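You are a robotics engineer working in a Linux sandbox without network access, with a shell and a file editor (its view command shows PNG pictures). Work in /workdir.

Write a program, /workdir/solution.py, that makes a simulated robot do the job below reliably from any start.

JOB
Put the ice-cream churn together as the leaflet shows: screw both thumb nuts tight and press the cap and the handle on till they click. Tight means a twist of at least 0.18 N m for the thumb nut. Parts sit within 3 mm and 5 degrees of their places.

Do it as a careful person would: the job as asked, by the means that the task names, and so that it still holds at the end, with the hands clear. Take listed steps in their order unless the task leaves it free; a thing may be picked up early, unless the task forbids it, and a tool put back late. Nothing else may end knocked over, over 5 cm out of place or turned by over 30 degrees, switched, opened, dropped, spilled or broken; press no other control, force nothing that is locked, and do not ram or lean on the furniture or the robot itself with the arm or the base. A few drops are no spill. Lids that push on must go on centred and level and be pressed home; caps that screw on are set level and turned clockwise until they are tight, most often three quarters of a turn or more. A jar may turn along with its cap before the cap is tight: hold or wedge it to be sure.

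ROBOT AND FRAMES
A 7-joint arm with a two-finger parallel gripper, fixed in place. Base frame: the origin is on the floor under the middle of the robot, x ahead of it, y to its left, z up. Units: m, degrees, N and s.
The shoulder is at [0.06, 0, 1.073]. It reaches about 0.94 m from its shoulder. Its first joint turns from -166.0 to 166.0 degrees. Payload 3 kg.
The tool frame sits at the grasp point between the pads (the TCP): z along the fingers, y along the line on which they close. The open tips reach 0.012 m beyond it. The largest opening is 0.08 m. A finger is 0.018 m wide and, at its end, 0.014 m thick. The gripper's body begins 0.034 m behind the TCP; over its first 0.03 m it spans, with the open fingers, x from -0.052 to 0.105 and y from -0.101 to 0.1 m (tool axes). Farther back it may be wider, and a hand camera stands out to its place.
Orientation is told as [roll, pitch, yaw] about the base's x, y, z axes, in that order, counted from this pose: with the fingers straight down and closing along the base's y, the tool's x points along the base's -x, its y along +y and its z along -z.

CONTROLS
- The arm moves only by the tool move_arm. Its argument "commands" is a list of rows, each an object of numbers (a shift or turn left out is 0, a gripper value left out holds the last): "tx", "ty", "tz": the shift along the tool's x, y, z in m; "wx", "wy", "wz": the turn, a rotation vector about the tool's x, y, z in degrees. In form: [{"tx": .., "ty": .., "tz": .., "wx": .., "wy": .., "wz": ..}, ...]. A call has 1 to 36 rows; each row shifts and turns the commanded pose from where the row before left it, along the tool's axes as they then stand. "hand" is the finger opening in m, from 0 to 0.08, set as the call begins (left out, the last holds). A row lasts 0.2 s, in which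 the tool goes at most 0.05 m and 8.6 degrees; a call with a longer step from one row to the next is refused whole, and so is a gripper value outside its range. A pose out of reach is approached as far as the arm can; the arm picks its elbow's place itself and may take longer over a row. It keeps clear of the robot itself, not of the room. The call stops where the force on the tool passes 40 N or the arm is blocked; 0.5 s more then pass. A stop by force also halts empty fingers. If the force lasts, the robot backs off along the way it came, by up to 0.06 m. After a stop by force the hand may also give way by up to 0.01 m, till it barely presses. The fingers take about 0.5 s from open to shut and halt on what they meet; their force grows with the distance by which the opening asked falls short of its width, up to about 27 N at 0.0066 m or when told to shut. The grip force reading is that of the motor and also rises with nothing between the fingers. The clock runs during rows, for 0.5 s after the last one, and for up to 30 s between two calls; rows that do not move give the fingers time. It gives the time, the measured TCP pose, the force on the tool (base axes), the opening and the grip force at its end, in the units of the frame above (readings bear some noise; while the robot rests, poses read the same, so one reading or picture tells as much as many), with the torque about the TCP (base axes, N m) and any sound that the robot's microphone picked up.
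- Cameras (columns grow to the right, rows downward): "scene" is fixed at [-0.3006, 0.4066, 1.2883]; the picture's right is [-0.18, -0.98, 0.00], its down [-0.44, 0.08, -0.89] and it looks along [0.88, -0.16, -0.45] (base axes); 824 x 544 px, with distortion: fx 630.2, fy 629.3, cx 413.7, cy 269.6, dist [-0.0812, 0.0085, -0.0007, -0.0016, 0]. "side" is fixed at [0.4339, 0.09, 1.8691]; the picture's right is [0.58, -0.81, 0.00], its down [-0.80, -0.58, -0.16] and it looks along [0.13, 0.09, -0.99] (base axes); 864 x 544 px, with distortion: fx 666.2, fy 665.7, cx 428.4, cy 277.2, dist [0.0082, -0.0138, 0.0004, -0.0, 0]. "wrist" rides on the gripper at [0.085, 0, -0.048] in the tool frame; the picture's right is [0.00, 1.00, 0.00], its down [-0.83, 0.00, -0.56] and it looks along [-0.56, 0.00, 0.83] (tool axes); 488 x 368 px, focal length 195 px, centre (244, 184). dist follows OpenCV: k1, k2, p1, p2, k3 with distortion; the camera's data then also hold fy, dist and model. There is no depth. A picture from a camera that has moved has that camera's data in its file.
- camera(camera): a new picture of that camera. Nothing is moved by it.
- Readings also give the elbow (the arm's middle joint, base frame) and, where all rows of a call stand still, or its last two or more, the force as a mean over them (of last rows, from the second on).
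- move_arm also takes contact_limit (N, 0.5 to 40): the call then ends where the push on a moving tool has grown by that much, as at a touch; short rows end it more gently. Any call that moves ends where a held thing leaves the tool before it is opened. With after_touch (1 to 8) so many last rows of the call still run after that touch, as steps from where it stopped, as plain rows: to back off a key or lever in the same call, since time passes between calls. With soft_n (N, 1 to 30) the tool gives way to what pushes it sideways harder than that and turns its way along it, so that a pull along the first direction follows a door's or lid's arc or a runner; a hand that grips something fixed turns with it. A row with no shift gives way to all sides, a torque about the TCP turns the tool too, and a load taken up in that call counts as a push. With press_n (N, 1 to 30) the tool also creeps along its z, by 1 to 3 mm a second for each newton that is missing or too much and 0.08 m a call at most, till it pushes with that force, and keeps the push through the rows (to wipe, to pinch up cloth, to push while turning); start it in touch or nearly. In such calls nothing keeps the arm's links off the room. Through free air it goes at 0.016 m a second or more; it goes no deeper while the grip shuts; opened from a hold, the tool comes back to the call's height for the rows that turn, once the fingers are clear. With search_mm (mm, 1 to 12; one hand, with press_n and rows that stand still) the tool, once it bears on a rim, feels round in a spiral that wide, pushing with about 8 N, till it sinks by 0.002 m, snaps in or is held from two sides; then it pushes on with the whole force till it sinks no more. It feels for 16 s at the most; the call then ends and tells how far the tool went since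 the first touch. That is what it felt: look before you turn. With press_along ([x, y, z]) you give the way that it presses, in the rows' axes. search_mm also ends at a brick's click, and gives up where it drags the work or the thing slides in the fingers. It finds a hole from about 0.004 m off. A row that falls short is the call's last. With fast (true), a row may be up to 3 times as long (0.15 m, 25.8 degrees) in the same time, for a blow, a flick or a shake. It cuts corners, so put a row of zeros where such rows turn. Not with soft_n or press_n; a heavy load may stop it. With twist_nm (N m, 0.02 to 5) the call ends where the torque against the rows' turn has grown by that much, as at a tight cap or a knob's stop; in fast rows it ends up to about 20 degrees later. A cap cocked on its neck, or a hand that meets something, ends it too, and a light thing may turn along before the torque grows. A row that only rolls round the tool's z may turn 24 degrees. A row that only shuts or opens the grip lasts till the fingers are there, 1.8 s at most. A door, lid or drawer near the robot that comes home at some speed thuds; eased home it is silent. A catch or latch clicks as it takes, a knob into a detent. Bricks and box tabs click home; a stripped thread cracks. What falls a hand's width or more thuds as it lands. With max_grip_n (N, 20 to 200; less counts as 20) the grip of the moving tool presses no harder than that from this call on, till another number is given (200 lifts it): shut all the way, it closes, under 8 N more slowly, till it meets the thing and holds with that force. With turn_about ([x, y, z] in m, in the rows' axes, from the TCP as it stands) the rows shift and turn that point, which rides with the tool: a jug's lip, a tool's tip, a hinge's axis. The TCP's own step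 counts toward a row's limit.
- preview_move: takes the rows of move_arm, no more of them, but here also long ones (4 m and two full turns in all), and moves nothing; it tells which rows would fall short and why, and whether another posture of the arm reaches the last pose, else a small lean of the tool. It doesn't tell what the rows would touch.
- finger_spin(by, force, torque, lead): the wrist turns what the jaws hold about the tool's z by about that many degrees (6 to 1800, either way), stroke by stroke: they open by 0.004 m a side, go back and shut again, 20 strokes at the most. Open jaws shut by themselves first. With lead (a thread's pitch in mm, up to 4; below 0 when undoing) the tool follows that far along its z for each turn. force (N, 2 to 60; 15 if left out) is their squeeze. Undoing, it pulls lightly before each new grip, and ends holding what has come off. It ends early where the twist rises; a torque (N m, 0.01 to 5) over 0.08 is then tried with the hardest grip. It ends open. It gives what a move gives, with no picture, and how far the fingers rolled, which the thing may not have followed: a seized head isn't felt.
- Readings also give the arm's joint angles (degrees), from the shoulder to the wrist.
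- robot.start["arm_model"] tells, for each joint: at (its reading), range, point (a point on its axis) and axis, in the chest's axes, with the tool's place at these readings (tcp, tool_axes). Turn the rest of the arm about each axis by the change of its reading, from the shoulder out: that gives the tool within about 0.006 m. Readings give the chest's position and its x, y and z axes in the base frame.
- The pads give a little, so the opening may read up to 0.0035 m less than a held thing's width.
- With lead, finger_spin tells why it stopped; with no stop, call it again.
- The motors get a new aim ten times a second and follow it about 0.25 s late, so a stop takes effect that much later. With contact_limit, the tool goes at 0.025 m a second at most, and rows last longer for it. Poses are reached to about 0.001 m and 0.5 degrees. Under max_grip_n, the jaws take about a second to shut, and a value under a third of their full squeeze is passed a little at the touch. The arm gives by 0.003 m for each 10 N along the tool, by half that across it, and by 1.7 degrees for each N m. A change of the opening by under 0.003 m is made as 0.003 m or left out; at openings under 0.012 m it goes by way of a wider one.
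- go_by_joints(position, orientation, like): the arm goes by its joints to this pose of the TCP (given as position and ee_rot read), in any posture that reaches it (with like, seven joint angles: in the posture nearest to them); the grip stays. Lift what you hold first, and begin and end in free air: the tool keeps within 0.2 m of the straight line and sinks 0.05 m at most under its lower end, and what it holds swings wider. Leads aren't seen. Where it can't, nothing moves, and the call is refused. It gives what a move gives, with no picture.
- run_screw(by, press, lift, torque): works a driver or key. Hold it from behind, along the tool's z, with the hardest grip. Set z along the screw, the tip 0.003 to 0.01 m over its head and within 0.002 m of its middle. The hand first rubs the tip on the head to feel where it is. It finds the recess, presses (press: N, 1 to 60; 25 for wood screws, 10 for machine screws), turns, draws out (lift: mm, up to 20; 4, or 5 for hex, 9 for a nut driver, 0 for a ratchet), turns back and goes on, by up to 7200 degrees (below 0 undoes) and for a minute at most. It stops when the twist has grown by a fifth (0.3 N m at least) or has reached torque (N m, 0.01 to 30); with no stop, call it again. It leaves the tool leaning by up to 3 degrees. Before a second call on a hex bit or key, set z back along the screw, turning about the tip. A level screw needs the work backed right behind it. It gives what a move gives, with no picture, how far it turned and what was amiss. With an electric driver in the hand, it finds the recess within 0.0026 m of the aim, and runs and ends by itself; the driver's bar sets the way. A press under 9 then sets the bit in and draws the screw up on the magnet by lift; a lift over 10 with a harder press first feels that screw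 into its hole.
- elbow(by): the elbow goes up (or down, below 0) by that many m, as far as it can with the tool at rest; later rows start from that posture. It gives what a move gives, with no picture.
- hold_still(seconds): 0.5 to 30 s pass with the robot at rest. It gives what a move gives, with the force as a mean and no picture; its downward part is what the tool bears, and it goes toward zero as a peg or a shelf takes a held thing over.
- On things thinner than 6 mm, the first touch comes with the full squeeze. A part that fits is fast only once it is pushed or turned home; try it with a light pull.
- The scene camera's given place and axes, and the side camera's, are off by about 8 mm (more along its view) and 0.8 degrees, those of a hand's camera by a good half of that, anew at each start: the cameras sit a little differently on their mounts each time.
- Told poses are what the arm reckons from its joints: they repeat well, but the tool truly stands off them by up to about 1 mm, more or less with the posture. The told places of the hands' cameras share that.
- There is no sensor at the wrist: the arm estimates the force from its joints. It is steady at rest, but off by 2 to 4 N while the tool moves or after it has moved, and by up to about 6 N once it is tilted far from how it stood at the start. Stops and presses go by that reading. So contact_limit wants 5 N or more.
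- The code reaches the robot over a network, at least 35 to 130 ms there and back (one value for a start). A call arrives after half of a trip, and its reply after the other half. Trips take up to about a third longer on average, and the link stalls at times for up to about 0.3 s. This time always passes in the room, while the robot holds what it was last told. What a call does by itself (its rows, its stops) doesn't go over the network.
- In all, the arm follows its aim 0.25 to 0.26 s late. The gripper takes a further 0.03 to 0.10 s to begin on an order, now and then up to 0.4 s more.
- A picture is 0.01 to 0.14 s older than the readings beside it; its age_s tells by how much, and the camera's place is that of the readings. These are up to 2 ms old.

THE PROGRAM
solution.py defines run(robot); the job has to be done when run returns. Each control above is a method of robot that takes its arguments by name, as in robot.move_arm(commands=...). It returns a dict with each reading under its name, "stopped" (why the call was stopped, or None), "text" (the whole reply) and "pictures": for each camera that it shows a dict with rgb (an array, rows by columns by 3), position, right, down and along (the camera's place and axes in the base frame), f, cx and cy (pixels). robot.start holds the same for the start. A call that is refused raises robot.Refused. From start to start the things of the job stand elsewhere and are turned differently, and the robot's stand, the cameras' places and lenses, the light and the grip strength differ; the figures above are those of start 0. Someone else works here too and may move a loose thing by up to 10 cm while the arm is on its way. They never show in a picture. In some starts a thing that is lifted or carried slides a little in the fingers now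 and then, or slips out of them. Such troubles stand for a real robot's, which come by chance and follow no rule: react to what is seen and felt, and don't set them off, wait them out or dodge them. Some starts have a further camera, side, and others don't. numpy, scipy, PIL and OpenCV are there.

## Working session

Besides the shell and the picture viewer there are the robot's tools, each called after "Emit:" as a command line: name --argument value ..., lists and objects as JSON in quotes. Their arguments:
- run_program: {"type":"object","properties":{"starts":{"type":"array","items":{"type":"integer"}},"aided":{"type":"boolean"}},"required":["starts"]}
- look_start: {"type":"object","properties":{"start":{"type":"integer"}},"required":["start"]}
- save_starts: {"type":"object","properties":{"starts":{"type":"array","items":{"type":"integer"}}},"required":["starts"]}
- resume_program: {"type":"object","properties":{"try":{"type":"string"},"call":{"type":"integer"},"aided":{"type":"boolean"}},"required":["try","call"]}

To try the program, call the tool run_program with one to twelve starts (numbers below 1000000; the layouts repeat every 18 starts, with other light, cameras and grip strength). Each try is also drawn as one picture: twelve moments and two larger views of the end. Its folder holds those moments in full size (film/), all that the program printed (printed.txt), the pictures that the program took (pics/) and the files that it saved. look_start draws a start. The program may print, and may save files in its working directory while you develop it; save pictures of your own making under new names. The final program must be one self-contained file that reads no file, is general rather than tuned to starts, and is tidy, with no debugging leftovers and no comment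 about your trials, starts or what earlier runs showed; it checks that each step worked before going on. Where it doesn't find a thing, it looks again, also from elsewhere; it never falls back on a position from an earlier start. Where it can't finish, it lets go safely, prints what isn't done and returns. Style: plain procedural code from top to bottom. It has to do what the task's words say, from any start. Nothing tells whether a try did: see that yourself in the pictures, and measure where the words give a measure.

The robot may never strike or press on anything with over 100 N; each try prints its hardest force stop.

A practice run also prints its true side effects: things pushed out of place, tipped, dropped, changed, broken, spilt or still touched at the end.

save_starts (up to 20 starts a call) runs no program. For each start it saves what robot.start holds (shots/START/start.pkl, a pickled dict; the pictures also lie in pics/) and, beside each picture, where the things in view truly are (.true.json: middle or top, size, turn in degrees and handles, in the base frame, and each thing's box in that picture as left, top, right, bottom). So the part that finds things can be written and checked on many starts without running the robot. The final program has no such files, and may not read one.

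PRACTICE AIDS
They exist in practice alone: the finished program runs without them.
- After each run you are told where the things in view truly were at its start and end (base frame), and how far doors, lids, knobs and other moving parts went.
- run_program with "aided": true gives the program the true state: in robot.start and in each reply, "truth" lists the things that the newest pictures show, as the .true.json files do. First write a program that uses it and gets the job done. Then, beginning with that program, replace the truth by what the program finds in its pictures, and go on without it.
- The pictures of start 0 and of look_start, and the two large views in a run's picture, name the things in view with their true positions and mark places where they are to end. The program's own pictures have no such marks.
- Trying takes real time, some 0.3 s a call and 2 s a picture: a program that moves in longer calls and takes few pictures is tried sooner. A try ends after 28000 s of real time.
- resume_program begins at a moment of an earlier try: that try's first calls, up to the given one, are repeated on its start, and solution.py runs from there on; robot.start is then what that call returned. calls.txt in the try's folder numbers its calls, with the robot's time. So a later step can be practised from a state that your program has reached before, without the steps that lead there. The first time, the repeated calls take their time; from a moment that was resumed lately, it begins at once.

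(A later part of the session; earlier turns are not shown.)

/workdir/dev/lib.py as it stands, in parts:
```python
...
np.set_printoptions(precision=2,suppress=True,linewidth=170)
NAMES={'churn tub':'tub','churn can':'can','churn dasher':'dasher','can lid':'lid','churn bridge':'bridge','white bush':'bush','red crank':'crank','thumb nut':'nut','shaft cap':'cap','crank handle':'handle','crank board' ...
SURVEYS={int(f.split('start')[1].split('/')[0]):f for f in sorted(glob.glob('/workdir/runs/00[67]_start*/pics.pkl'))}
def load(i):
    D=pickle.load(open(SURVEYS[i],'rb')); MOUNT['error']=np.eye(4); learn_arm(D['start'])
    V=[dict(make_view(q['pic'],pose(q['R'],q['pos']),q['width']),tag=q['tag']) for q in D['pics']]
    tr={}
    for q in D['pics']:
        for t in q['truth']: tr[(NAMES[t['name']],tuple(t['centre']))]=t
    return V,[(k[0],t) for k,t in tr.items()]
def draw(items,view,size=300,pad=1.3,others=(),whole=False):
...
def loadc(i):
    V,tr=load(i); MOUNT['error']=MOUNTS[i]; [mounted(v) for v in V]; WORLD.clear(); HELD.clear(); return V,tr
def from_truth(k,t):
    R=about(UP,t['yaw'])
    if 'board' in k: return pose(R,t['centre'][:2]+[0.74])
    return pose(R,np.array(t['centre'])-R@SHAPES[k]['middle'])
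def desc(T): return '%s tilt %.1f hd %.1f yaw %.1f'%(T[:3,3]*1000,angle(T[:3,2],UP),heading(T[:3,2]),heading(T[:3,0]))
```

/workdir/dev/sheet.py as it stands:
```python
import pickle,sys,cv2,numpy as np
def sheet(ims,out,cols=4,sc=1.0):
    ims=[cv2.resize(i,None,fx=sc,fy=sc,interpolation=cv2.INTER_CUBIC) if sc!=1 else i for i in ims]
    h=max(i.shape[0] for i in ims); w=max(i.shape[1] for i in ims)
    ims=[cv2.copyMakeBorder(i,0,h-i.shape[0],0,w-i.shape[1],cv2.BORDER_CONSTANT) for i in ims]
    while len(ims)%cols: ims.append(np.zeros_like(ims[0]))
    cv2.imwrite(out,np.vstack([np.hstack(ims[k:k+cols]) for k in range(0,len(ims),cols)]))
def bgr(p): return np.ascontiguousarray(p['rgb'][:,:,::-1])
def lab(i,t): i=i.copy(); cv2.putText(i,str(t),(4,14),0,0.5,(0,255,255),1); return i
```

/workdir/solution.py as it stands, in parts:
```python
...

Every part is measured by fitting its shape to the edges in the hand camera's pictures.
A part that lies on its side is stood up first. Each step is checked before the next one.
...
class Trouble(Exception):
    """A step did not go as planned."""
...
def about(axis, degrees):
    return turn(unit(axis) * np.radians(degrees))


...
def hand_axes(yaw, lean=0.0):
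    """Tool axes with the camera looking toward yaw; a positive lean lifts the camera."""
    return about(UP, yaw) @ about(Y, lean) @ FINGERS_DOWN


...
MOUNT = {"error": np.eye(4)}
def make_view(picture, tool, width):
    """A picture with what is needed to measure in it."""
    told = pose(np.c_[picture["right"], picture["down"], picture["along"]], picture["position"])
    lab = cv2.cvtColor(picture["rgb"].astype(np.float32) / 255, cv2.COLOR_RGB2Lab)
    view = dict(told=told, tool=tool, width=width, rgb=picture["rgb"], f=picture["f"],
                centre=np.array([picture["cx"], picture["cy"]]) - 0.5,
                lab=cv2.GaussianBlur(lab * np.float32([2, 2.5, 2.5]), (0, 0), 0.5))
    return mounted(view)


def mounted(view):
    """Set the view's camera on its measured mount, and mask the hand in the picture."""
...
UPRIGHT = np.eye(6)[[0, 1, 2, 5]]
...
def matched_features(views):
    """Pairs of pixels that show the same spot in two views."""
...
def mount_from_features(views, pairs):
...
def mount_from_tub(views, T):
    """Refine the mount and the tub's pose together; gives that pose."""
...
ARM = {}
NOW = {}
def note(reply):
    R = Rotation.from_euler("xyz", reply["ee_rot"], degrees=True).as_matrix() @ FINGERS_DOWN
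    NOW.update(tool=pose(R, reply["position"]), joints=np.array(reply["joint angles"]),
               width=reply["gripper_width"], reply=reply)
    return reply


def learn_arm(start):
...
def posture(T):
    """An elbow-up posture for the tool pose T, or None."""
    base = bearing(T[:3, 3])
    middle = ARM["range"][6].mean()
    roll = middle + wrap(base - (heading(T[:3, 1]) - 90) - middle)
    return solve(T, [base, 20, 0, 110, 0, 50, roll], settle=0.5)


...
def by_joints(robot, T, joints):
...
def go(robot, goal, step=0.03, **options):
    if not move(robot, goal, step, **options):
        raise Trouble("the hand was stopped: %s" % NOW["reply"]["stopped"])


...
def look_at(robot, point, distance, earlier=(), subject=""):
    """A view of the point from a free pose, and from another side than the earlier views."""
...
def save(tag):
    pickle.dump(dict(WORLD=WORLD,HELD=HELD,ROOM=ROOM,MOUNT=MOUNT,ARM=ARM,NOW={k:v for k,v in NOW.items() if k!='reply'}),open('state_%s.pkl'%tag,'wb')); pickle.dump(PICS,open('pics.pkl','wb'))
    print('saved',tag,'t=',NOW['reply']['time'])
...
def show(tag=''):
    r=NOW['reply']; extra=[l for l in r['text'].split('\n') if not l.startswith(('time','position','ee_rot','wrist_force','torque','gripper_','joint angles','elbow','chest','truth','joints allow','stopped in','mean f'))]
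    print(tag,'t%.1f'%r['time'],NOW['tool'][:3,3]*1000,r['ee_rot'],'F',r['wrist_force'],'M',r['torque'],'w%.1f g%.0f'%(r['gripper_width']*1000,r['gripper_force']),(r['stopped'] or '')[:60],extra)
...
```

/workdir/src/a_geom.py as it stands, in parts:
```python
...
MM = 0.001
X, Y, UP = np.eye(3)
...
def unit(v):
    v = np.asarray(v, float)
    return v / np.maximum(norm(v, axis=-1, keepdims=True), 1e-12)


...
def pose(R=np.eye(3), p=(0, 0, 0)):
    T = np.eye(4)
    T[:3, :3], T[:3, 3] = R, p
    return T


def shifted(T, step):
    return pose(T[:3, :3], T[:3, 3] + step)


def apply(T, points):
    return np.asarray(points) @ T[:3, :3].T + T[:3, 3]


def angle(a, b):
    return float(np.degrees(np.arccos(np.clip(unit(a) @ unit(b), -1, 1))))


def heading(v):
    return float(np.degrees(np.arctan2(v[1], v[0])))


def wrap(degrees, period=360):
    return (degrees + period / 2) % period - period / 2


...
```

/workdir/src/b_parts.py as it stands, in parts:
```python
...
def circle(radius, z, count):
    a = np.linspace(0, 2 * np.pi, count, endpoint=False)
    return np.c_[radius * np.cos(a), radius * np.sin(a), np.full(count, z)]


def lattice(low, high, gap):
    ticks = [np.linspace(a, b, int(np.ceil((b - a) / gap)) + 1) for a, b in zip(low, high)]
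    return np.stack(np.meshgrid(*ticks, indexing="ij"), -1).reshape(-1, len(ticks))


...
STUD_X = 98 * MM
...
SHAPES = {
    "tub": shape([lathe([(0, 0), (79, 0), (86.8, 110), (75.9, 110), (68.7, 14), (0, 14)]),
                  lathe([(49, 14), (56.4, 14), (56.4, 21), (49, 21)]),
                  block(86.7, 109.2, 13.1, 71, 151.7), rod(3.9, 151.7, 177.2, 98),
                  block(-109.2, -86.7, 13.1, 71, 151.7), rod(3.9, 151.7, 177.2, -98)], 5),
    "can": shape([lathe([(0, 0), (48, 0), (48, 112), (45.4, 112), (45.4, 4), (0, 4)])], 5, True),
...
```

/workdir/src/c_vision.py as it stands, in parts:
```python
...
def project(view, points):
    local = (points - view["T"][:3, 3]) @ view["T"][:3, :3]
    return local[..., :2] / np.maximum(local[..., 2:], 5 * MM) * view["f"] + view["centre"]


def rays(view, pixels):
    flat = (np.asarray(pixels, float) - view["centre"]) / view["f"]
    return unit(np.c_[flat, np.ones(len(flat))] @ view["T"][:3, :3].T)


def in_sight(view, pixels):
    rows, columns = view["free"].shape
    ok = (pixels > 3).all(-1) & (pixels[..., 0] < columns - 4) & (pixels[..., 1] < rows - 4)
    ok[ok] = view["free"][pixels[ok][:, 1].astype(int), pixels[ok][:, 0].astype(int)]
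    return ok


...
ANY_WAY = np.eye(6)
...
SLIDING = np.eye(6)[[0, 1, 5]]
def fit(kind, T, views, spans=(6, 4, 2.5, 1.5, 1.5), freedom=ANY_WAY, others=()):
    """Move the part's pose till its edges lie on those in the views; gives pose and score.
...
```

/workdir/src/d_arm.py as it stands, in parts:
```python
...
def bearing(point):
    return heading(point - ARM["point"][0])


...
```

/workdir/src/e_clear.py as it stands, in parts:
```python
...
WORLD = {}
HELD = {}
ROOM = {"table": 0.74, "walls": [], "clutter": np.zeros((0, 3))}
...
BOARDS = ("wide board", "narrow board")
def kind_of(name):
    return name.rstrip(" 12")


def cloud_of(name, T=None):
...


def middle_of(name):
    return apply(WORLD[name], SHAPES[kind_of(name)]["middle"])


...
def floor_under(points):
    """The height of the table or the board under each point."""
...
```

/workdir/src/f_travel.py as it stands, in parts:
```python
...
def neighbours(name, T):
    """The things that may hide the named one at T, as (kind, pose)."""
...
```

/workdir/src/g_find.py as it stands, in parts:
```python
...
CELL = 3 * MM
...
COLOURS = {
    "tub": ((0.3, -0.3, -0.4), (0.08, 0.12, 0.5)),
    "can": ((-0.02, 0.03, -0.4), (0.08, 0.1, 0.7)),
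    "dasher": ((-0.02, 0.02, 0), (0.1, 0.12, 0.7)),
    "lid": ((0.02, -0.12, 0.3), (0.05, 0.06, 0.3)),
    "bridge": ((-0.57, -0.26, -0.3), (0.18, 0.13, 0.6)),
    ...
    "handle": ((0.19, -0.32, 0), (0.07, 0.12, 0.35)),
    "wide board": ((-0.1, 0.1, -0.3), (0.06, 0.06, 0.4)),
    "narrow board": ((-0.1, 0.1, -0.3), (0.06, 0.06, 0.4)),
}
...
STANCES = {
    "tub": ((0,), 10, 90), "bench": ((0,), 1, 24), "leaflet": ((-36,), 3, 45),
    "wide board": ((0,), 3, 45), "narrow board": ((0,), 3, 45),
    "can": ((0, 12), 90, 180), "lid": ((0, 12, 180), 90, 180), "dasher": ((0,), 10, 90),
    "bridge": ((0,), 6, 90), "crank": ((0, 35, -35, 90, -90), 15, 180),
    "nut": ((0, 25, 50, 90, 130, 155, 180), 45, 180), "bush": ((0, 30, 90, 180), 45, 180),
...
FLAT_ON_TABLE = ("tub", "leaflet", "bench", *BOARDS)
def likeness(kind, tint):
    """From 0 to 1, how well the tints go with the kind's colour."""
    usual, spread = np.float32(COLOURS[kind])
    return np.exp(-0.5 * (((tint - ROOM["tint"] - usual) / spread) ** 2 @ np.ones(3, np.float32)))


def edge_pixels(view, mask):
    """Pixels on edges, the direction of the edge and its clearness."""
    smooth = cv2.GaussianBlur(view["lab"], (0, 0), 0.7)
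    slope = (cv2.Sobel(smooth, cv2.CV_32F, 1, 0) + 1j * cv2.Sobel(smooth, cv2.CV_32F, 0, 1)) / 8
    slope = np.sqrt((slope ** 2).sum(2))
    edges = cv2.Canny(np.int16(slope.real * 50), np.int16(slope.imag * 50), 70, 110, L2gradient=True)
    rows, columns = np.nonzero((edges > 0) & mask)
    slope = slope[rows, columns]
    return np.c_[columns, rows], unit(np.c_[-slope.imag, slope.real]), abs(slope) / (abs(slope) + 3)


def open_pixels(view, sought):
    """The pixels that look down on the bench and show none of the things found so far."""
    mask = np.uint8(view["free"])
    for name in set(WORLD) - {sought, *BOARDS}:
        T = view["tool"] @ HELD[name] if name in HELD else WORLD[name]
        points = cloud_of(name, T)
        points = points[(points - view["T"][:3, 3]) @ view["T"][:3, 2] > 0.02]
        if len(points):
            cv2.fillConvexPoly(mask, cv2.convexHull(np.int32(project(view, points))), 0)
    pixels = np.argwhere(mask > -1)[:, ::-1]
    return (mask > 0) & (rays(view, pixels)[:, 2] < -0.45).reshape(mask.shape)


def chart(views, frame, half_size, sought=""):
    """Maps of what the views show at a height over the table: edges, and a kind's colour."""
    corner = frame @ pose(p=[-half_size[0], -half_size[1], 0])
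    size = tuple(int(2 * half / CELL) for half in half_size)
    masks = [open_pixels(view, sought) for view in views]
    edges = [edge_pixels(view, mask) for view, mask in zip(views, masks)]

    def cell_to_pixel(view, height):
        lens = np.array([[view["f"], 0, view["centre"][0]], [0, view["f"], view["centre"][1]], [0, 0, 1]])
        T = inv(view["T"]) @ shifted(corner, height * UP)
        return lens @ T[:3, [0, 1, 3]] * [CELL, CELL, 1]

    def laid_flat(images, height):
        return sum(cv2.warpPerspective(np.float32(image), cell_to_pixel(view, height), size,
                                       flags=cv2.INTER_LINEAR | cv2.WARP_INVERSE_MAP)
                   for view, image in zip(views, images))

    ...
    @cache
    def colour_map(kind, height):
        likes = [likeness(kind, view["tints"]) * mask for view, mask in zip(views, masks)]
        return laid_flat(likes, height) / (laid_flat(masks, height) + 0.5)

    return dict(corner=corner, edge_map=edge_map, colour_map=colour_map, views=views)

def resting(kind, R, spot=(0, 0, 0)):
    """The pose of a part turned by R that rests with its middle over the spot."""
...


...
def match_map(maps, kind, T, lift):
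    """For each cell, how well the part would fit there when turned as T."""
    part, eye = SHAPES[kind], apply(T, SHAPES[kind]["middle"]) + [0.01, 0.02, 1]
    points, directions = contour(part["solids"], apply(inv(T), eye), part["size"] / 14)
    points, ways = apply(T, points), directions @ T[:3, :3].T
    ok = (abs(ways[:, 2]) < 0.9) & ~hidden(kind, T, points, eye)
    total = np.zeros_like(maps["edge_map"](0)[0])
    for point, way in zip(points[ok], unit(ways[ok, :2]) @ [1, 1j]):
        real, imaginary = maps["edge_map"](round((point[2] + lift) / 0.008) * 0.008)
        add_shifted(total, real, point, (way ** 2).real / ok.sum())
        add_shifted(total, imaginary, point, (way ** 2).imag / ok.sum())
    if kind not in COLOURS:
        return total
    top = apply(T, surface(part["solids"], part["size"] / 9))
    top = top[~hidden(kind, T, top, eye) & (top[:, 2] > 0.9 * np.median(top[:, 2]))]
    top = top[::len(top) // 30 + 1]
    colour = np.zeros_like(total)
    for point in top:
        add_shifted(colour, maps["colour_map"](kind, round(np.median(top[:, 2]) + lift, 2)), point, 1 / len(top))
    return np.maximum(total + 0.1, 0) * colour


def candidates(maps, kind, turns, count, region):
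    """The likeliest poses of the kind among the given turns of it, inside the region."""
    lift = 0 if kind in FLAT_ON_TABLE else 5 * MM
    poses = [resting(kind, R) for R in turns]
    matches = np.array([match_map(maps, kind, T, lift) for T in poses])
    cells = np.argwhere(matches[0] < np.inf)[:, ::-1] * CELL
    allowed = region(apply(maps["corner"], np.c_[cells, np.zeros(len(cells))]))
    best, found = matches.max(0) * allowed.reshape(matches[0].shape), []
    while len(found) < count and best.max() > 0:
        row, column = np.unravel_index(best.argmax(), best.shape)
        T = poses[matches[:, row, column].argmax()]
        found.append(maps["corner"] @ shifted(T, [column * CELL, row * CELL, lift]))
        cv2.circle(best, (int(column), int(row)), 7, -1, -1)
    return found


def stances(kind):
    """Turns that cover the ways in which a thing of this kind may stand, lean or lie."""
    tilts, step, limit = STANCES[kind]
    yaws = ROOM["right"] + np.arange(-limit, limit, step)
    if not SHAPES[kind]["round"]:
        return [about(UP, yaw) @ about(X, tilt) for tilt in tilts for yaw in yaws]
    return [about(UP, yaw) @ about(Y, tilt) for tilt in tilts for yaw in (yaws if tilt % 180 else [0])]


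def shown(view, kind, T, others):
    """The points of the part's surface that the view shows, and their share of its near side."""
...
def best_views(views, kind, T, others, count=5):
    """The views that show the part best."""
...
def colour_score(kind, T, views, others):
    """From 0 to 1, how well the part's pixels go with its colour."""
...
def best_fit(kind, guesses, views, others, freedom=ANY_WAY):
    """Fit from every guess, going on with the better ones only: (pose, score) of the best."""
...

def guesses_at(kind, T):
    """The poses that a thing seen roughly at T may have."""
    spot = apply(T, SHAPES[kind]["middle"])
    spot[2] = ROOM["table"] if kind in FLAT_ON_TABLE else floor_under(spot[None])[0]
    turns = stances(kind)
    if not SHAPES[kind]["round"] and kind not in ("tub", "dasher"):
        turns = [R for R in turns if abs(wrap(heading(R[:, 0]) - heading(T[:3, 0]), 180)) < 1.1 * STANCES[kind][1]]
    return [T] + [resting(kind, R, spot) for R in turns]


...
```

```bash
cd /workdir; python3 - <<'E'
s=open('src/g_find.py').read()
i=s.index('def edge_pixels('); j=s.index('def chart(')
s=s[:i]+'''def edge_pixels(view, mask):
    """Pixels on edges, the direction of the edge and its clearness."""
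    smooth = cv2.GaussianBlur(view["lab"], (0, 0), 0.7)
    slope = (cv2.Sobel(smooth, cv2.CV_32F, 1, 0) + 1j * cv2.Sobel(smooth, cv2.CV_32F, 0, 1)) / 8
    slope = np.sqrt((slope ** 2).sum(2))
    edges = cv2.Canny(np.int16(slope.real * 50), np.int16(slope.imag * 50), 70, 110, L2gradient=True)
    rows, columns = np.nonzero((edges > 0) & mask)
    slope = slope[rows, columns]
    return np.c_[columns, rows], unit(np.c_[-slope.imag, slope.real]), abs(slope) / (abs(slope) + 3)


def open_pixels(view, sought):
    """The pixels that look down on the bench and show none of the things found so far."""
    size = view["free"].shape
    pixels = np.argwhere(np.ones((size[0] // 4, size[1] // 4)))[:, ::-1] * 4
    steep = np.uint8(rays(view, pixels)[:, 2] < -0.45).reshape(size[0] // 4, -1)
    mask = cv2.resize(steep, size[::-1]) & view["free"]
    for name in set(WORLD) - {sought, *BOARDS, *HELD}:
        points = cloud_of(name)
        points = points[(points - view["T"][:3, 3]) @ view["T"][:3, 2] > 0.02]
        if len(points):
            cv2.fillConvexPoly(mask, cv2.convexHull(np.int32(project(view, points))), 0)
    return mask > 0


'''+s[j:]
s=s.replace('''    @cache
    def colour_map(kind, height):
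        likes = [likeness(kind, view["tints"]) * mask for view, mask in zip(views, masks)]
        return laid_flat(likes, height) / (laid_flat(masks, height) + 0.5)
''','''    @cache
    def colour_map(height):
        return laid_flat(likes, height) / (laid_flat(masks, height) + 0.5)
''').replace('''    edges = [edge_pixels(view, mask) for view, mask in zip(views, masks)]
''','''    edges = [edge_pixels(view, mask) for view, mask in zip(views, masks)]
    likes = [likeness(kind_of(sought), view["tints"]) * mask for view, mask in zip(views, masks)]
''').replace('maps["colour_map"](kind, round','maps["colour_map"](round').replace('half_size, sought=""','half_size, sought')
s=s.replace('''    usual, spread = np.float32(COLOURS[kind])
''','''    usual, spread = np.float32(COLOURS.get(kind, ((0, 0, 0), (np.inf,) * 3)))
''').replace('''    if kind not in COLOURS:
        return 1.0
''','')
i=s.index('def guesses_at(')
s=s[:i]+'''def post_score(T, views):
    """How green the views are where a tub at T has its posts."""
    spots = apply(T, lattice([-STUD_X, 0, 0.08], [STUD_X, 0, 0.14], 0.01))
    spots, score = spots[norm((spots - T[:3, 3])[:, :2], axis=1) > 0.097], 0.0
    for view in views:
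        pixels = project(view, spots)
        columns, rows = np.int32(pixels[in_sight(view, pixels)] + 0.5).T
        score += likeness("bridge", view["tints"][rows, columns]).sum()
    return score


def guesses_at(kind, T, views):
    """The poses that a thing seen roughly at T may have."""
    if kind == "tub":
        T = fit(kind, T, views, (14, 10, 6, 4), SLIDING)[0]
    spot = apply(T, SHAPES[kind]["middle"])
    spot[2] = ROOM["table"] if kind in FLAT_ON_TABLE else floor_under(spot[None])[0]
    guesses = [resting(kind, R, spot) for R in stances(kind)]
    if kind == "tub":
        return [max(guesses, key=lambda guess: post_score(guess, views))]
    if SHAPES[kind]["round"] or kind == "dasher":
        return guesses
    return [guess for guess in guesses
            if abs(wrap(heading(guess[:3, 0]) - heading(T[:3, 0]), 180)) < 1.1 * STANCES[kind][1]]


def may_lie_at(name, spots):
    """Which of the spots are on the bench and not taken by something else."""
    ok = np.ones(len(spots), bool)
    if "bench" in ROOM:
        ok = (abs(apply(inv(ROOM["bench"]), spots)[:, :2]) < SHAPES["bench"]["high"][:2] + 0.01).all(1)
    for other in set(WORLD) - {name, *HELD}:
        if name in BOARDS or other not in BOARDS and name != "bench":
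            outline = cv2.convexHull(np.int32(cloud_of(other)[:, :2] / MM))[:, 0] * MM
            sides = np.roll(outline, -1, 0) - outline
            inward = np.c_[-sides[:, 1], sides[:, 0]]
            close = norm((spots - middle_of(other))[:, :2], axis=1) < SHAPES[kind_of(other)]["size"]
            ok[close] &= (spots[close, :2] @ inward.T < (outline * inward).sum(1)).any(1)
    return ok


def search(name, views, centre, reach, count=4):
    """Look for the named thing in the views, round the centre; gives the best (pose, score)."""
    kind, finds = kind_of(name), [(None, 0.0)]
    span = reach + SHAPES[kind]["size"] / 2
    maps = chart(views, pose(p=[*centre[:2], ROOM["table"]]), (span, span), name)
    turns = [R for R in stances(kind) if not 0.1 < abs(R[2, 2]) < 0.99 or kind == "leaflet"]

    def allowed(spots):
        return (norm((spots - centre)[:, :2], axis=1) < reach) & may_lie_at(name, spots)

    for T in candidates(maps, kind, turns, count, allowed):
        others = neighbours(name, T)
        chosen = best_views(views, kind, T, others)
        if chosen:
            freedom = SLIDING if kind in FLAT_ON_TABLE else ANY_WAY
            finds.append(best_fit(kind, guesses_at(kind, T, chosen), chosen, others, freedom))
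    return max(finds, key=lambda find: find[1])
'''
open('src/g_find.py','w').write(s)
E
cd dev; cat > t_find.py <<'E'
from lib import *
ids=[int(a) for a in sys.argv[1:]] or list(SURVEYS)
for i in ids:
    V,tr=loadc(i); t0=time.time(); ROOM.pop('bench',None); out=[]
    ROOM['tint']=np.median([np.median(v['tints'][v['free']],0) for v in V],0)
    tub=from_truth('tub',[t for k,t in tr if k=='tub'][0]); c=tub[:3,3]
    def rep(n,C):
        k=kind_of(n); T,s=C
        t=min([t for kk,t in tr if kk==k],key=lambda t:norm(apply(T,SHAPES[k]['middle'])-t['centre']))
        e=1000*norm((apply(T,SHAPES[k]['middle'])-t['centre'])[:2]); dt=abs(angle(T[:3,2],UP)-t['tilt'])*(k!='leaflet'); dy=0 if SHAPES[k]['round'] else abs(wrap(heading(T[:3,0])-t['yaw'],180 if k=='bridge' else 360))
        out.append('%s %.2f'%(k[:4],s)+('[e%.0f t%.0f y%.0f]'%(e,dt,dy) if e>4+8*(k=='leaflet') or dt>9 or dy>3 else ''))
        WORLD[n]=T
    ROOM['right']=bearing(c)-90
    rep('tub',search('tub',V[1:4],c+[.01,.02,0],0.06,1))
    ROOM['right']=heading(WORLD['tub'][:3,0])
    ROOM['bench'],s=search('bench',V,c,0.25,2); out.append('bench %.2f %.0f'%(s,heading(ROOM['bench'][:3,0])))
    rep('leaflet',search('leaflet',V,apply(tub,[0,.3,0]),0.15,2))
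    for b in BOARDS: rep(b,search(b,V,c,0.45,2))
    T=WORLD['narrow board']@pose(p=SHAPES['narrow board']['foot'])
    rep('dasher',best_fit('dasher',guesses_at('dasher',T,V),best_views(V,'dasher',T,[]),[],SLIDING))
    for k in ('can','lid','bridge','crank','handle','cap','nut 1','nut 2','bush'):
        rep(k,search(k,V,c,0.55,4))
    print(i,' '.join(out),'%.0fs'%(time.time()-t0))
E
(python3 t_find.py 0 1 2 3 4 5 > /tmp/a.txt &  python3 t_find.py 6 8 10 12 14 17 > /tmp/b.txt; wait); cat /tmp/a.txt /tmp/b.txt
```

```text
0 tub 0.38 bench 0.30 -45 leaf 0.40 wide 0.52 narr 0.51 dash 0.55 can 0.60 lid 0.56 brid 0.56 cran 0.38 hand 0.50 cap 0.41 nut 0.55 nut 0.52 bush 0.60 71s
1 tub 0.29[e1 t0 y5] bench 0.22 -45 leaf 0.39 wide 0.48 narr 0.42 dash 0.48 can 0.52 lid 0.52 brid 0.54 cran 0.43 hand 0.39 cap 0.40 nut 0.48 nut 0.36 bush 0.58 77s
2 tub 0.31 bench 0.30 -45 leaf 0.33 wide 0.47 narr 0.42 dash 0.43 can 0.47 lid 0.51 brid 0.50 cran 0.44 hand 0.44 cap 0.43 nut 0.43 nut 0.41 bush 0.57 64s
3 tub 0.33 bench 0.27 -45 leaf 0.36 wide 0.45 narr 0.38 dash 0.39 can 0.44 lid 0.45 brid 0.48 cran 0.36 hand 0.43 cap 0.34 nut 0.38 nut 0.27[e1 t11 y0] bush 0.49 75s
4 tub 0.36 bench 0.32 -45 leaf 0.47 wide 0.51 narr 0.44 dash 0.53 can 0.51 lid 0.55 brid 0.59 cran 0.45 hand 0.42 cap 0.44 nut 0.53 nut 0.53 bush 0.20[e582 t23 y0] 69s
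5 tub 0.32 bench 0.27 -45 leaf 0.35 wide 0.43 narr 0.31 dash 0.41 can 0.42 lid 0.48 brid 0.48 cran 0.40 hand 0.39 cap 0.36 nut 0.43 nut 0.35 bush 0.40[e3 t82 y0] 67s
6 tub 0.26[e1 t0 y4] bench 0.24 -45 leaf 0.30 wide 0.37 narr 0.34 dash 0.34 can 0.38 lid 0.43 brid 0.41 cran 0.32 hand 0.37 cap 0.38 nut 0.38 nut 0.37[e2 t31 y0] bush 0.48 74s
8 tub 0.33 bench 0.25 -45 leaf 0.31 wide 0.44 narr 0.44 dash 0.41 can 0.46 lid 0.38 brid 0.51 cran 0.34 hand 0.39 cap 0.42 nut 0.39 nut 0.32 bush 0.53 77s
10 tub 0.27[e0 t0 y5] bench 0.25 -45 leaf 0.30 wide 0.45 narr 0.36 dash 0.38 can 0.34 lid 0.46 brid 0.45 cran 0.35 hand 0.39 cap 0.34 nut 0.40 nut 0.35 bush 0.46 63s
12 tub 0.38 bench 0.30 -45 leaf 0.50 wide 0.62 narr 0.47 dash 0.54 can 0.55 lid 0.59 brid 0.64 cran 0.53 hand 0.44 cap 0.46 nut 0.49 nut 0.45[e5 t1 y0] bush 0.64 63s
14 tub 0.29 bench 0.23 -45 leaf 0.27[e9 t0 y5] wide 0.32 narr 0.30 dash 0.36 can 0.33 lid 0.29 brid 0.42 cran 0.29 hand 0.34 cap 0.29 nut 0.39 nut 0.33 bush 0.46 74s
17 tub 0.31 bench 0.26 -45 leaf 0.34 wide 0.42 narr 0.35 dash 0.45 can 0.41 lid 0.52 brid 0.49 cran 0.40 hand 0.36 cap 0.38 nut 0.41 nut 0.41 bush 0.54 68s
```

```bash
cd /workdir/dev; cat > t_b.py <<'E'
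from lib import *
ims=[]
for i in (4,5,6):
    V,tr=loadc(i)
    ROOM['tint']=np.median([np.median(v['tints'][v['free']],0) for v in V],0)
    WORLD['tub']=from_truth('tub',[t for k,t in tr if k=='tub'][0])
    b='bush' if i!=6 else 'nut'
    T0=from_truth(b,[t for k,t in tr if k==b][-1])
    vs=best_views(V,b,T0,[('tub',WORLD['tub'])]); T,s=fit(b,T0,vs); print(b,s,colour_score(b,T,vs,[]),desc(inv(T0)@T))
    for v in vs:
        c,r=np.int32(project(v,shown(v,b,T,[])[0])+.5).T; print(np.median(v['tints'][r,c],0)-ROOM['tint'],end=' ')
    print()
    ims+=[draw([(b,T)],v,size=240,pad=3) for v in vs]
sheet(ims,'/workdir/v/t.png',5)
E
python3 t_b.py
```

```text
bush 0.770848577701092 0.518443397813082 [-0.15 -0.76  0.57] tilt 0.3 hd -22.2 yaw 6.6
[-0.02  0.03  0.31] [-0.02  0.03  0.14] [-0.02  0.03  0.15] [-0.02  0.04  0.14] [-0.02  0.03  0.18] 
bush 0.6490023716262112 0.4931038203932007 [ 0.53 -0.09  0.25] tilt 0.8 hd -170.0 yaw -2.0
[-0.01  0.02  0.18] [-0.01  0.01  0.13] [-0.02  0.02  0.18] [-0.01  0.02  0.1 ] [-0.02  0.02  0.15] 
nut 0.4582753287783386 0.4341506447620639 [ 0.7  -0.5  -2.61] tilt 1.6 hd 54.3 yaw -17.9
[ 0.19 -0.64 -0.51] [ 0.18 -0.6  -0.43] [ 0.2  -0.63 -0.32] [ 0.19 -0.55 -0.42] [ 0.18 -0.66 -0.46] 
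```

View /workdir/v/t.png

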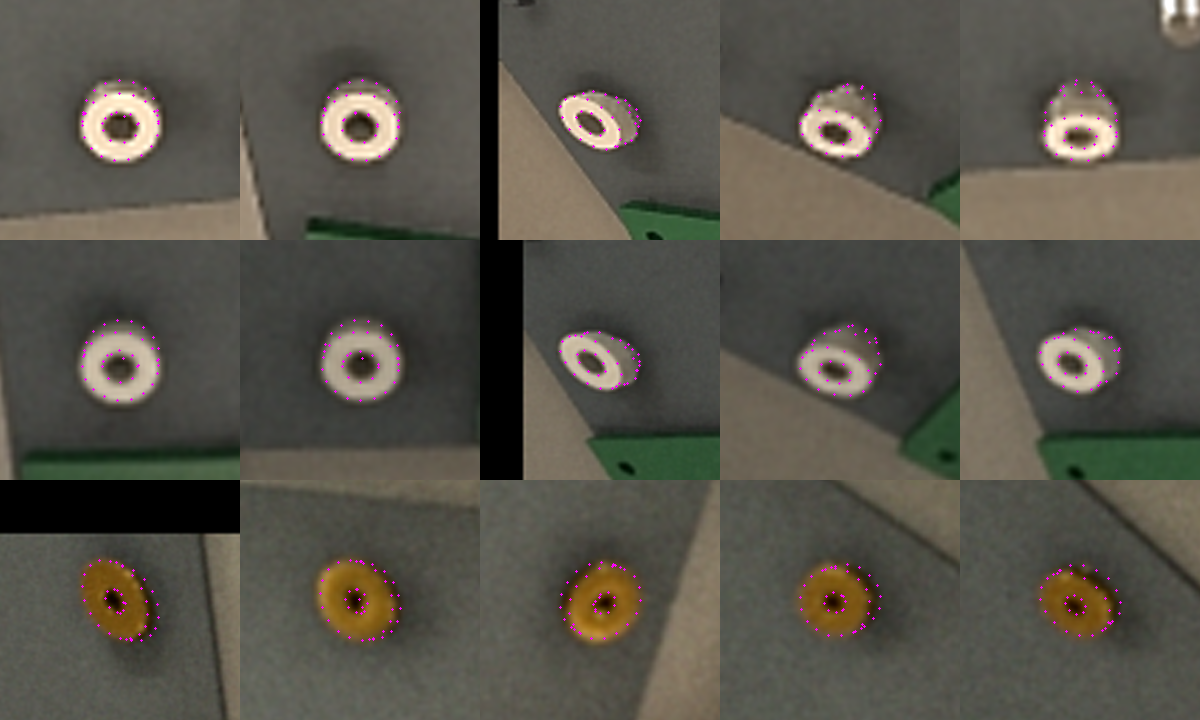

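```bash
cd /workdir; python3 - <<'E'
s=open('src/g_find.py').read()
i=s.index('def candidates('); j=s.index('def stances(')
s=s[:i]+'''def candidates(maps, kind, turns, count, allowed):
    """The likeliest poses of the kind among the given turns of it, at the allowed spots."""
    size = maps["edge_map"](0)[0].shape
    cells = np.argwhere(np.ones(size))[:, ::-1] * CELL
    spots = apply(maps["corner"], np.c_[cells, np.zeros(len(cells))])
    lifts = (floor_under(spots) - ROOM["table"]).reshape(size).round(3) * (kind not in FLAT_ON_TABLE)
    poses = [resting(kind, R) for R in turns]
    matches = np.array([sum(match_map(maps, kind, T, lift) * (lifts == lift) for lift in np.unique(lifts))
                        for T in poses])
    best, found = matches.max(0) * allowed(spots).reshape(size), []
    while len(found) < count and best.max() > 0:
        row, column = np.unravel_index(best.argmax(), size)
        T = poses[matches[:, row, column].argmax()]
        found.append(maps["corner"] @ shifted(T, [column * CELL, row * CELL, lifts[row, column]]))
        cv2.circle(best, (int(column), int(row)), 7, -1, -1)
    return found


'''+s[j:]
s=s.replace('"tub": ((0,), 10, 90)','"tub": ((0,), 4, 90)')
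i=s.index('def search(')
s=s[:i]+'''def recognise(name, T, views):
    """The (pose, score) of the named thing, seen roughly at T, whichever way it lies."""
    kind, others = kind_of(name), neighbours(name, T)
    views = best_views(views, kind, T, others)
    if not views:
        return T, 0.0
    freedom = SLIDING if kind in FLAT_ON_TABLE else ANY_WAY
    guesses = guesses_at(kind, T, views) + [T] * (kind != "tub")
    return best_fit(kind, guesses, views, others, freedom)


def search(name, views, centre, reach, count=5):
    """Look for the named thing in the views, round the centre; gives the best (pose, score)."""
    kind = kind_of(name)
    span = reach + SHAPES[kind]["size"] / 2
    maps = chart(views, pose(p=[*centre[:2], ROOM["table"]]), (span, span), name)
    turns = [R for R in stances(kind) if not 0.1 < abs(R[2, 2]) < 0.99 or kind == "leaflet"]

    def allowed(spots):
        return (norm((spots - centre)[:, :2], axis=1) < reach) & may_lie_at(name, spots)

    finds = [recognise(name, T, views) for T in candidates(maps, kind, turns, count, allowed)]
    if not finds:
        return None, 0.0
    return recognise(name, max(finds, key=lambda find: find[1])[0], views)
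'''
open('src/g_find.py','w').write(s)
E
cd dev; sed -i 's/rep(k,search(k,V,c,0.55,4))/rep(k,search(k,V,c,0.55,3 if k in ("can","lid","bridge","crank") else 6))/' t_find.py
(python3 t_find.py 1 3 4 5 > /tmp/a.txt &  python3 t_find.py 6 10 12 14 > /tmp/b.txt; wait); cat /tmp/a.txt /tmp/b.txt
```

```text
1 tub 0.35 bench 0.24 -45 leaf 0.39 wide 0.49 narr 0.43 dash 0.48 can 0.53 lid 0.52 brid 0.54 cran 0.43 hand 0.38 cap 0.40 nut 0.47 nut 0.37 bush 0.58 106s
3 tub 0.28[e1 t0 y4] bench 0.27 -45 leaf 0.36 wide 0.45 narr 0.38 dash 0.39 can 0.45 lid 0.44 brid 0.48 cran 0.36 hand 0.43 cap 0.35 nut 0.38 nut 0.27[e1 t11 y0] bush 0.49 105s
4 tub 0.36 bench 0.32 -45 leaf 0.47 wide 0.51 narr 0.44 dash 0.53 can 0.50 lid 0.55 brid 0.59 cran 0.45 hand 0.42 cap 0.45 nut 0.53 nut 0.53 bush 0.64 91s
5 tub 0.32 bench 0.27 -45 leaf 0.35 wide 0.43 narr 0.31 dash 0.41 can 0.42 lid 0.48 brid 0.48 cran 0.40 hand 0.39 cap 0.36 nut 0.42 nut 0.35 bush 0.53 91s
6 tub 0.26[e1 t0 y4] bench 0.24 -45 leaf 0.30 wide 0.37 narr 0.34 dash 0.34 can 0.38 lid 0.43 brid 0.41 cran 0.33 hand 0.37 cap 0.38 nut 0.38 nut 0.37[e2 t31 y0] bush 0.48 101s
10 tub 0.27[e0 t0 y5] bench 0.25 -45 leaf 0.30 wide 0.45 narr 0.36 dash 0.38 can 0.34 lid 0.45 brid 0.45 cran 0.35 hand 0.39 cap 0.34 nut 0.40 nut 0.36 bush 0.46 92s
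12 tub 0.31[e0 t0 y5] bench 0.30 -45 leaf 0.50 wide 0.62 narr 0.46 dash 0.54 can 0.54 lid 0.59 brid 0.64 cran 0.53 hand 0.44 cap 0.46 nut 0.49 nut 0.44[e5 t2 y0] bush 0.65 86s
14 tub 0.25[e1 t0 y5] bench 0.23 -45 leaf 0.27[e9 t0 y5] wide 0.32 narr 0.30 dash 0.36 can 0.33 lid 0.30 brid 0.43 cran 0.29[e4 t28 y5] hand 0.33 cap 0.29[e1 t89 y0] nut 0.38 nut 0.33 bush 0.46 96s
```

```bash
cd /workdir; python3 - <<'E'
s=open('src/g_find.py').read()
s=s.replace('''        return [max(guesses, key=lambda guess: post_score(guess, views))]''','''        return sorted(guesses, key=lambda guess: post_score(guess, views))[-6:]''')
open('src/g_find.py','w').write(s)
E
cat > src/i_look.py <<'E'


# ---------------------------------------------------------------- finding and measuring the things

HIGH = 1.15
LOOSE = ("can", "lid", "bridge", "crank", "handle", "cap", "nut 1", "nut 2", "bush")
FITTED = []

# where the hand looks from, in the tub's frame: x, y, z, yaw from straight ahead and lean
BENCH_SPOTS = ((0.3, -0.12, 0.31, 0, 5), (0.24, -0.02, 0.31, -90, 5), (0, -0.12, 0.33, 0, 10),
               (-0.3, -0.12, 0.31, 0, 5), (-0.24, -0.02, 0.31, 90, 5))
TUB_SPOTS = ((-0.09, -0.06, 0.27, -55, -22), (0, -0.02, 0.29, -90, 0), (0.07, 0, 0.27, -60, 25),
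             (0, -0.02, 0.29, -45, 0), (0, -0.02, 0.29, 0, 0), (0.09, -0.06, 0.27, 55, -22),
             (0, -0.02, 0.29, 45, 0), (-0.07, 0, 0.27, 60, 25), (0, -0.02, 0.29, 90, 0),
             (0, -0.02, 0.29, 160, 0))
SPARE_SPOTS = ((0.35, -0.05, 0.27, 60, 0), (0.2, -0.16, 0.27, -40, 0), (0.17, 0.02, 0.29, 30, 0),
               (-0.17, 0.02, 0.29, -30, 0), (-0.15, -0.16, 0.27, 40, 0), (-0.35, -0.05, 0.27, -60, 0))


def glance(robot, T):
    """A list with the view from a high pose; empty where the arm can't get there."""
    joints = posture(T)
    return [snap(robot)] if joints is not None and by_joints(robot, T, joints) else []


def glances(robot, spots):
    """Views from the spots, which lie higher than anything near them."""
    tub, views = WORLD["tub"], []
    go(robot, shifted(NOW["tool"], UP * max(tub[2, 3] + 0.29 - NOW["tool"][2, 3], 0)))
    for x, y, z, yaw, lean in spots:
        axes = hand_axes(heading(tub[:3, 1]) + yaw, lean)
        views += glance(robot, pose(axes, apply(tub, [x, y, z])))
    return views


def usual_tint(views):
    return np.median([np.median(view["tints"][view["free"]], 0) for view in views], 0)


def spot_tub(robot):
    """Find the tub roughly, starting where the scene camera points."""
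    scene, shoulder = robot.start["pictures"]["scene"], ARM["point"][0] * [1, 1, 0]
    eye, along = np.array(scene["position"]), np.array(scene["along"])
    aim = eye + along * (ROOM["table"] - eye[2]) / along[2]
    go(robot, shifted(NOW["tool"], UP * (HIGH - NOW["tool"][2, 3])))
    for aside in (0, 25, -25, 50, -50):
        yaw = bearing(aim) + aside
        ahead = about(UP, yaw) @ X
        views = glance(robot, pose(hand_axes(yaw), shoulder + 0.4 * ahead + HIGH * UP))
        if views:
            ROOM.update(right=yaw - 90, tint=usual_tint(views))
            T, score = search("tub", views, shoulder + 0.6 * ahead, 0.4, 3)
            log("first look", score, T)  #D
            if score > 0.15:
                ROOM["right"] = bearing(T[:3, 3]) - 90
                return recognise("tub", T, views)[0]
    raise Trouble("the tub was not found")


def calibrate(robot):
    """Measure the camera's mount and the tub; gives the views of the whole bench."""
    for _ in range(3):
        WORLD["tub"] = spot_tub(robot)
        wide, close = glances(robot, BENCH_SPOTS), glances(robot, TUB_SPOTS)
        views = wide + close
        ROOM["tint"] = usual_tint(views)
        matches = mount_from_features(views, matched_features(views))
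        views = [mounted(view) for view in views]
        T = fit("tub", recognise("tub", WORLD["tub"], close)[0], close, freedom=UPRIGHT)[0]
        T, score = fit("tub", mount_from_tub(close, T), close, (1.5,), UPRIGHT)
        log("calibrated", matches, score, T, MOUNT["error"][:3, 3], name="tub", T=T)  #D
        if matches > 100 and score > 0.3:
            WORLD["tub"] = T
            ROOM.update(table=T[2, 3], middle=T[:3, 3], right=heading(T[:3, 0]))
            return [mounted(view) for view in views]
        del WORLD["tub"]
    raise Trouble("the tub could not be measured")


def survey(robot):
    """Find the bench and everything on it."""
    views = calibrate(robot)
    tub = WORLD["tub"]
    ROOM["bench"] = bench = search("bench", views, tub[:3, 3], 0.25, 2)[0]
    half = SHAPES["bench"]["high"]
    ROOM["walls"] = [(apply(bench, half * X), -bench[:3, 0]), (apply(bench, half * Y), -bench[:3, 1])]
    log("bench", bench)  #D
    WORLD["leaflet"] = search("leaflet", views, apply(tub, 0.3 * Y), 0.15, 2)[0]
    for name in BOARDS:
        WORLD[name] = search(name, views, tub[:3, 3], 0.45, 2)[0]
    T = WORLD["narrow board"] @ pose(p=SHAPES["narrow board"]["foot"])
    WORLD["dasher"] = best_fit("dasher", guesses_at("dasher", T, views), best_views(views, "dasher", T, []),
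                               [], SLIDING)[0]
    for name in ("leaflet", *BOARDS, "dasher"): log("survey", name=name)  #D
    spare = SPARE_SPOTS
    for name in LOOSE:
        count = 3 if SHAPES[kind_of(name)]["size"] > 0.08 else 6
        T, score = search(name, views, tub[:3, 3], 0.6, count)
        if score < 0.25 and spare:
            views, spare = views + glances(robot, spare), ()
            T, score = search(name, views, tub[:3, 3], 0.6, count)
        if T is None:
            raise Trouble("the %s was not found" % name)
        WORLD[name] = T
        log("survey", score, name=name)  #D


def close_views(robot, name, count, views=()):
    """The given views and that many more of the named thing, each from a new side."""
    views = list(views)
    for _ in range(count):
        distance = 0.04 + 0.45 * SHAPES[kind_of(name)]["size"]
        views.append(look_at(robot, middle_of(name), distance, views, name))
    return views
E
cat > build.sh <<'E'
#!/bin/sh
# build.sh            -> clean solution.py (lines ending in #D are dropped)
# build.sh FILES...   -> solution.py with the #D lines and the dev files
cd /workdir
if [ $# -eq 0 ]; then cat src/*.py | grep -v '#D$' > solution.py; else cat src/*.py "$@" > solution.py; fi
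python3 -c "import ast;ast.parse(open('/workdir/solution.py').read())"
E
cat > dev/dbg.py <<'E'

# ---- dev helpers
import pickle, os, time, traceback
np.set_printoptions(precision=2,suppress=True,linewidth=170)
NAMES={'churn tub':'tub','churn can':'can','churn dasher':'dasher','can lid':'lid','churn bridge':'bridge','white bush':'bush','red crank':'crank','thumb nut':'nut','shaft cap':'cap','crank handle':'handle','crank board':'wide board','dasher board':'narrow board','leaflet':'leaflet'}
PICS=[]; TRUTH={}; T00=time.process_time(); CALLS=[0]
def snap(robot):
    note(robot.hold_still(seconds=0.5))
    r=robot.camera(camera="wrist"); p=r["pictures"]["wrist"]
    PICS.append(dict(pic=p,tool=NOW['tool'].copy(),width=NOW['width'],truth=r.get('truth'),world={k:v.copy() for k,v in WORLD.items()},held=dict(HELD),mount=MOUNT['error'].copy()))
    seen={}
    for t in r.get('truth') or []: seen.setdefault(NAMES.get(t['name']),[]).append(t)
    for k,ts in seen.items():
        old=TRUTH.get(k,[])
        if k=='nut' and len(ts)==1 and old:
            far=[o for o in old if norm(np.subtract(o['centre'],ts[0]['centre']))>0.02]; ts=ts+far[-1:]
        elif k!='nut' and old and k not in HELD and norm(np.subtract(old[0]['centre'],ts[0]['centre']))>0.004: print('      truth: %s moved'%k,old[0]['centre'],'->',ts[0]['centre'])
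        TRUTH[k]=ts
    return make_view(p, NOW["tool"], NOW["width"])
def desc(T): return '%s t%.1f h%.0f y%.1f'%((T[:3,3]*1000).round(1),angle(T[:3,2],UP),heading(T[:3,2]),heading(T[:3,0]))
def versus(name,T):
    k=kind_of(name); m=apply(T,SHAPES[k]['middle'])
    if k not in TRUTH: return ''
    t=min(TRUTH[k],key=lambda t:norm(m-t['centre']))
    return '| err %s true t%s y%s'%(((m-t['centre'])*1000).round(1),t['tilt'],t['yaw'])
def log(tag,*a,name=None,T=None):
    out=[]
    for x in a:
        if isinstance(x,np.ndarray) and x.shape==(4,4): out.append(desc(x))
        elif isinstance(x,np.ndarray): out.append(str((x*1000).round(1)))
        elif isinstance(x,float): out.append('%.2f'%x)
        else: out.append(str(x))
    if name:
        T=WORLD.get(name) if T is None else T
        if T is not None: out+=[desc(T),versus(name,T)]
    print('[%.0f c%.0f p%d]'%(NOW['reply']['time'],time.process_time()-T00,len(PICS)-1),tag,name or '',*out,flush=True)
def save(tag):
    pickle.dump(dict(WORLD=WORLD,HELD=HELD,ROOM=ROOM,MOUNT=MOUNT,ARM=ARM,FITTED=FITTED,NOW={k:v for k,v in NOW.items() if k!='reply'}),open('state_%s.pkl'%tag.replace(' ',''),'wb'))
    print('saved',tag,'t=',NOW['reply']['time'])
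def restore(robot,path):
    for k,v in pickle.load(open(path,'rb')).items():
        if k=='FITTED': FITTED[:]=v
        else: globals()[k].update(v)
    note(robot.hold_still(seconds=0.5))
def state():
    r=NOW['reply']; extra=[l for l in r['text'].split('\n') if not l.startswith(('time','position','ee_rot','wrist_force','torque','gripper_','joint angles','elbow','chest','truth','joints allow','stopped in','mean f'))]
    return 'F%s w%.1f %s %s'%(r['wrist_force'],r['gripper_width']*1000,(r['stopped'] or '')[:70],extra or '')
_run=globals().get('run')
def run(robot):
    try: (globals().get('xrun') or _run)(robot)
    except Exception: traceback.print_exc(file=__import__('sys').stdout)
    finally:
        pickle.dump(PICS,open('pics.pkl','wb')); save('end')
E
cat > dev/x4.py <<'E'
def xrun(robot):
    learn_arm(robot.start); survey(robot); save('survey')
    for name in ('dasher',)+LOOSE:
        try:
            V=close_views(robot,name,3)
        except Trouble as e: print('TROUBLE',name,e,state()); continue
        for p in PICS[-3:]: p['subject']=name
        T,s=recognise(name,WORLD[name],V); log('close',s,name=name,T=T); WORLD[name]=T
E
./build.sh dev/dbg.py dev/x4.py; cd dev; python3 - <<'E'
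from lib import *
for i in SURVEYS:
    V,tr=load(i); WORLD.clear(); ROOM.pop('bench',None); v=V[0]; yaw=heading(v['tool'][:3,1])-90; ahead=about(UP,yaw)@X
    ROOM.update(right=yaw-90,tint=usual_tint([v])); t0=time.time()
    T,s=search('tub',[v],np.array([.06,0,0])+.6*ahead,.4,3); ROOM['right']=bearing(T[:3,3])-90; T=recognise('tub',T,[v])[0]
    t=[t for k,t in tr if k=='tub'][0]; print(i,'%.2f'%s,(T[:2,3]-t['centre'][:2])*1000,round(heading(T[:3,0])-t['yaw']),'%.1fs'%(time.time()-t0))
E
```

```text
4 0.31 [4.12 3.24] 0 5.3s
0 0.27 [ 1.93 -2.69] 0 5.1s
1 0.32 [9.18 5.2 ] 0 4.8s
10 0.29 [-7.09 -0.97] 0 5.1s
12 0.38 [-2.24  2.32] -1 5.4s
14 0.25 [ 3.32 -3.06] -2 5.3s
17 0.28 [4.99 3.47] 0 5.1s
2 0.30 [ 2.23 -7.21] 0 5.0s
3 0.26 [-1.54  3.55] -1 5.1s
5 0.28 [ 0.84 -1.62] 1 5.4s
6 0.26 [ 8.03 10.4 ] 1 5.1s
8 0.27 [-3.41  1.6 ] 0 5.4s
```

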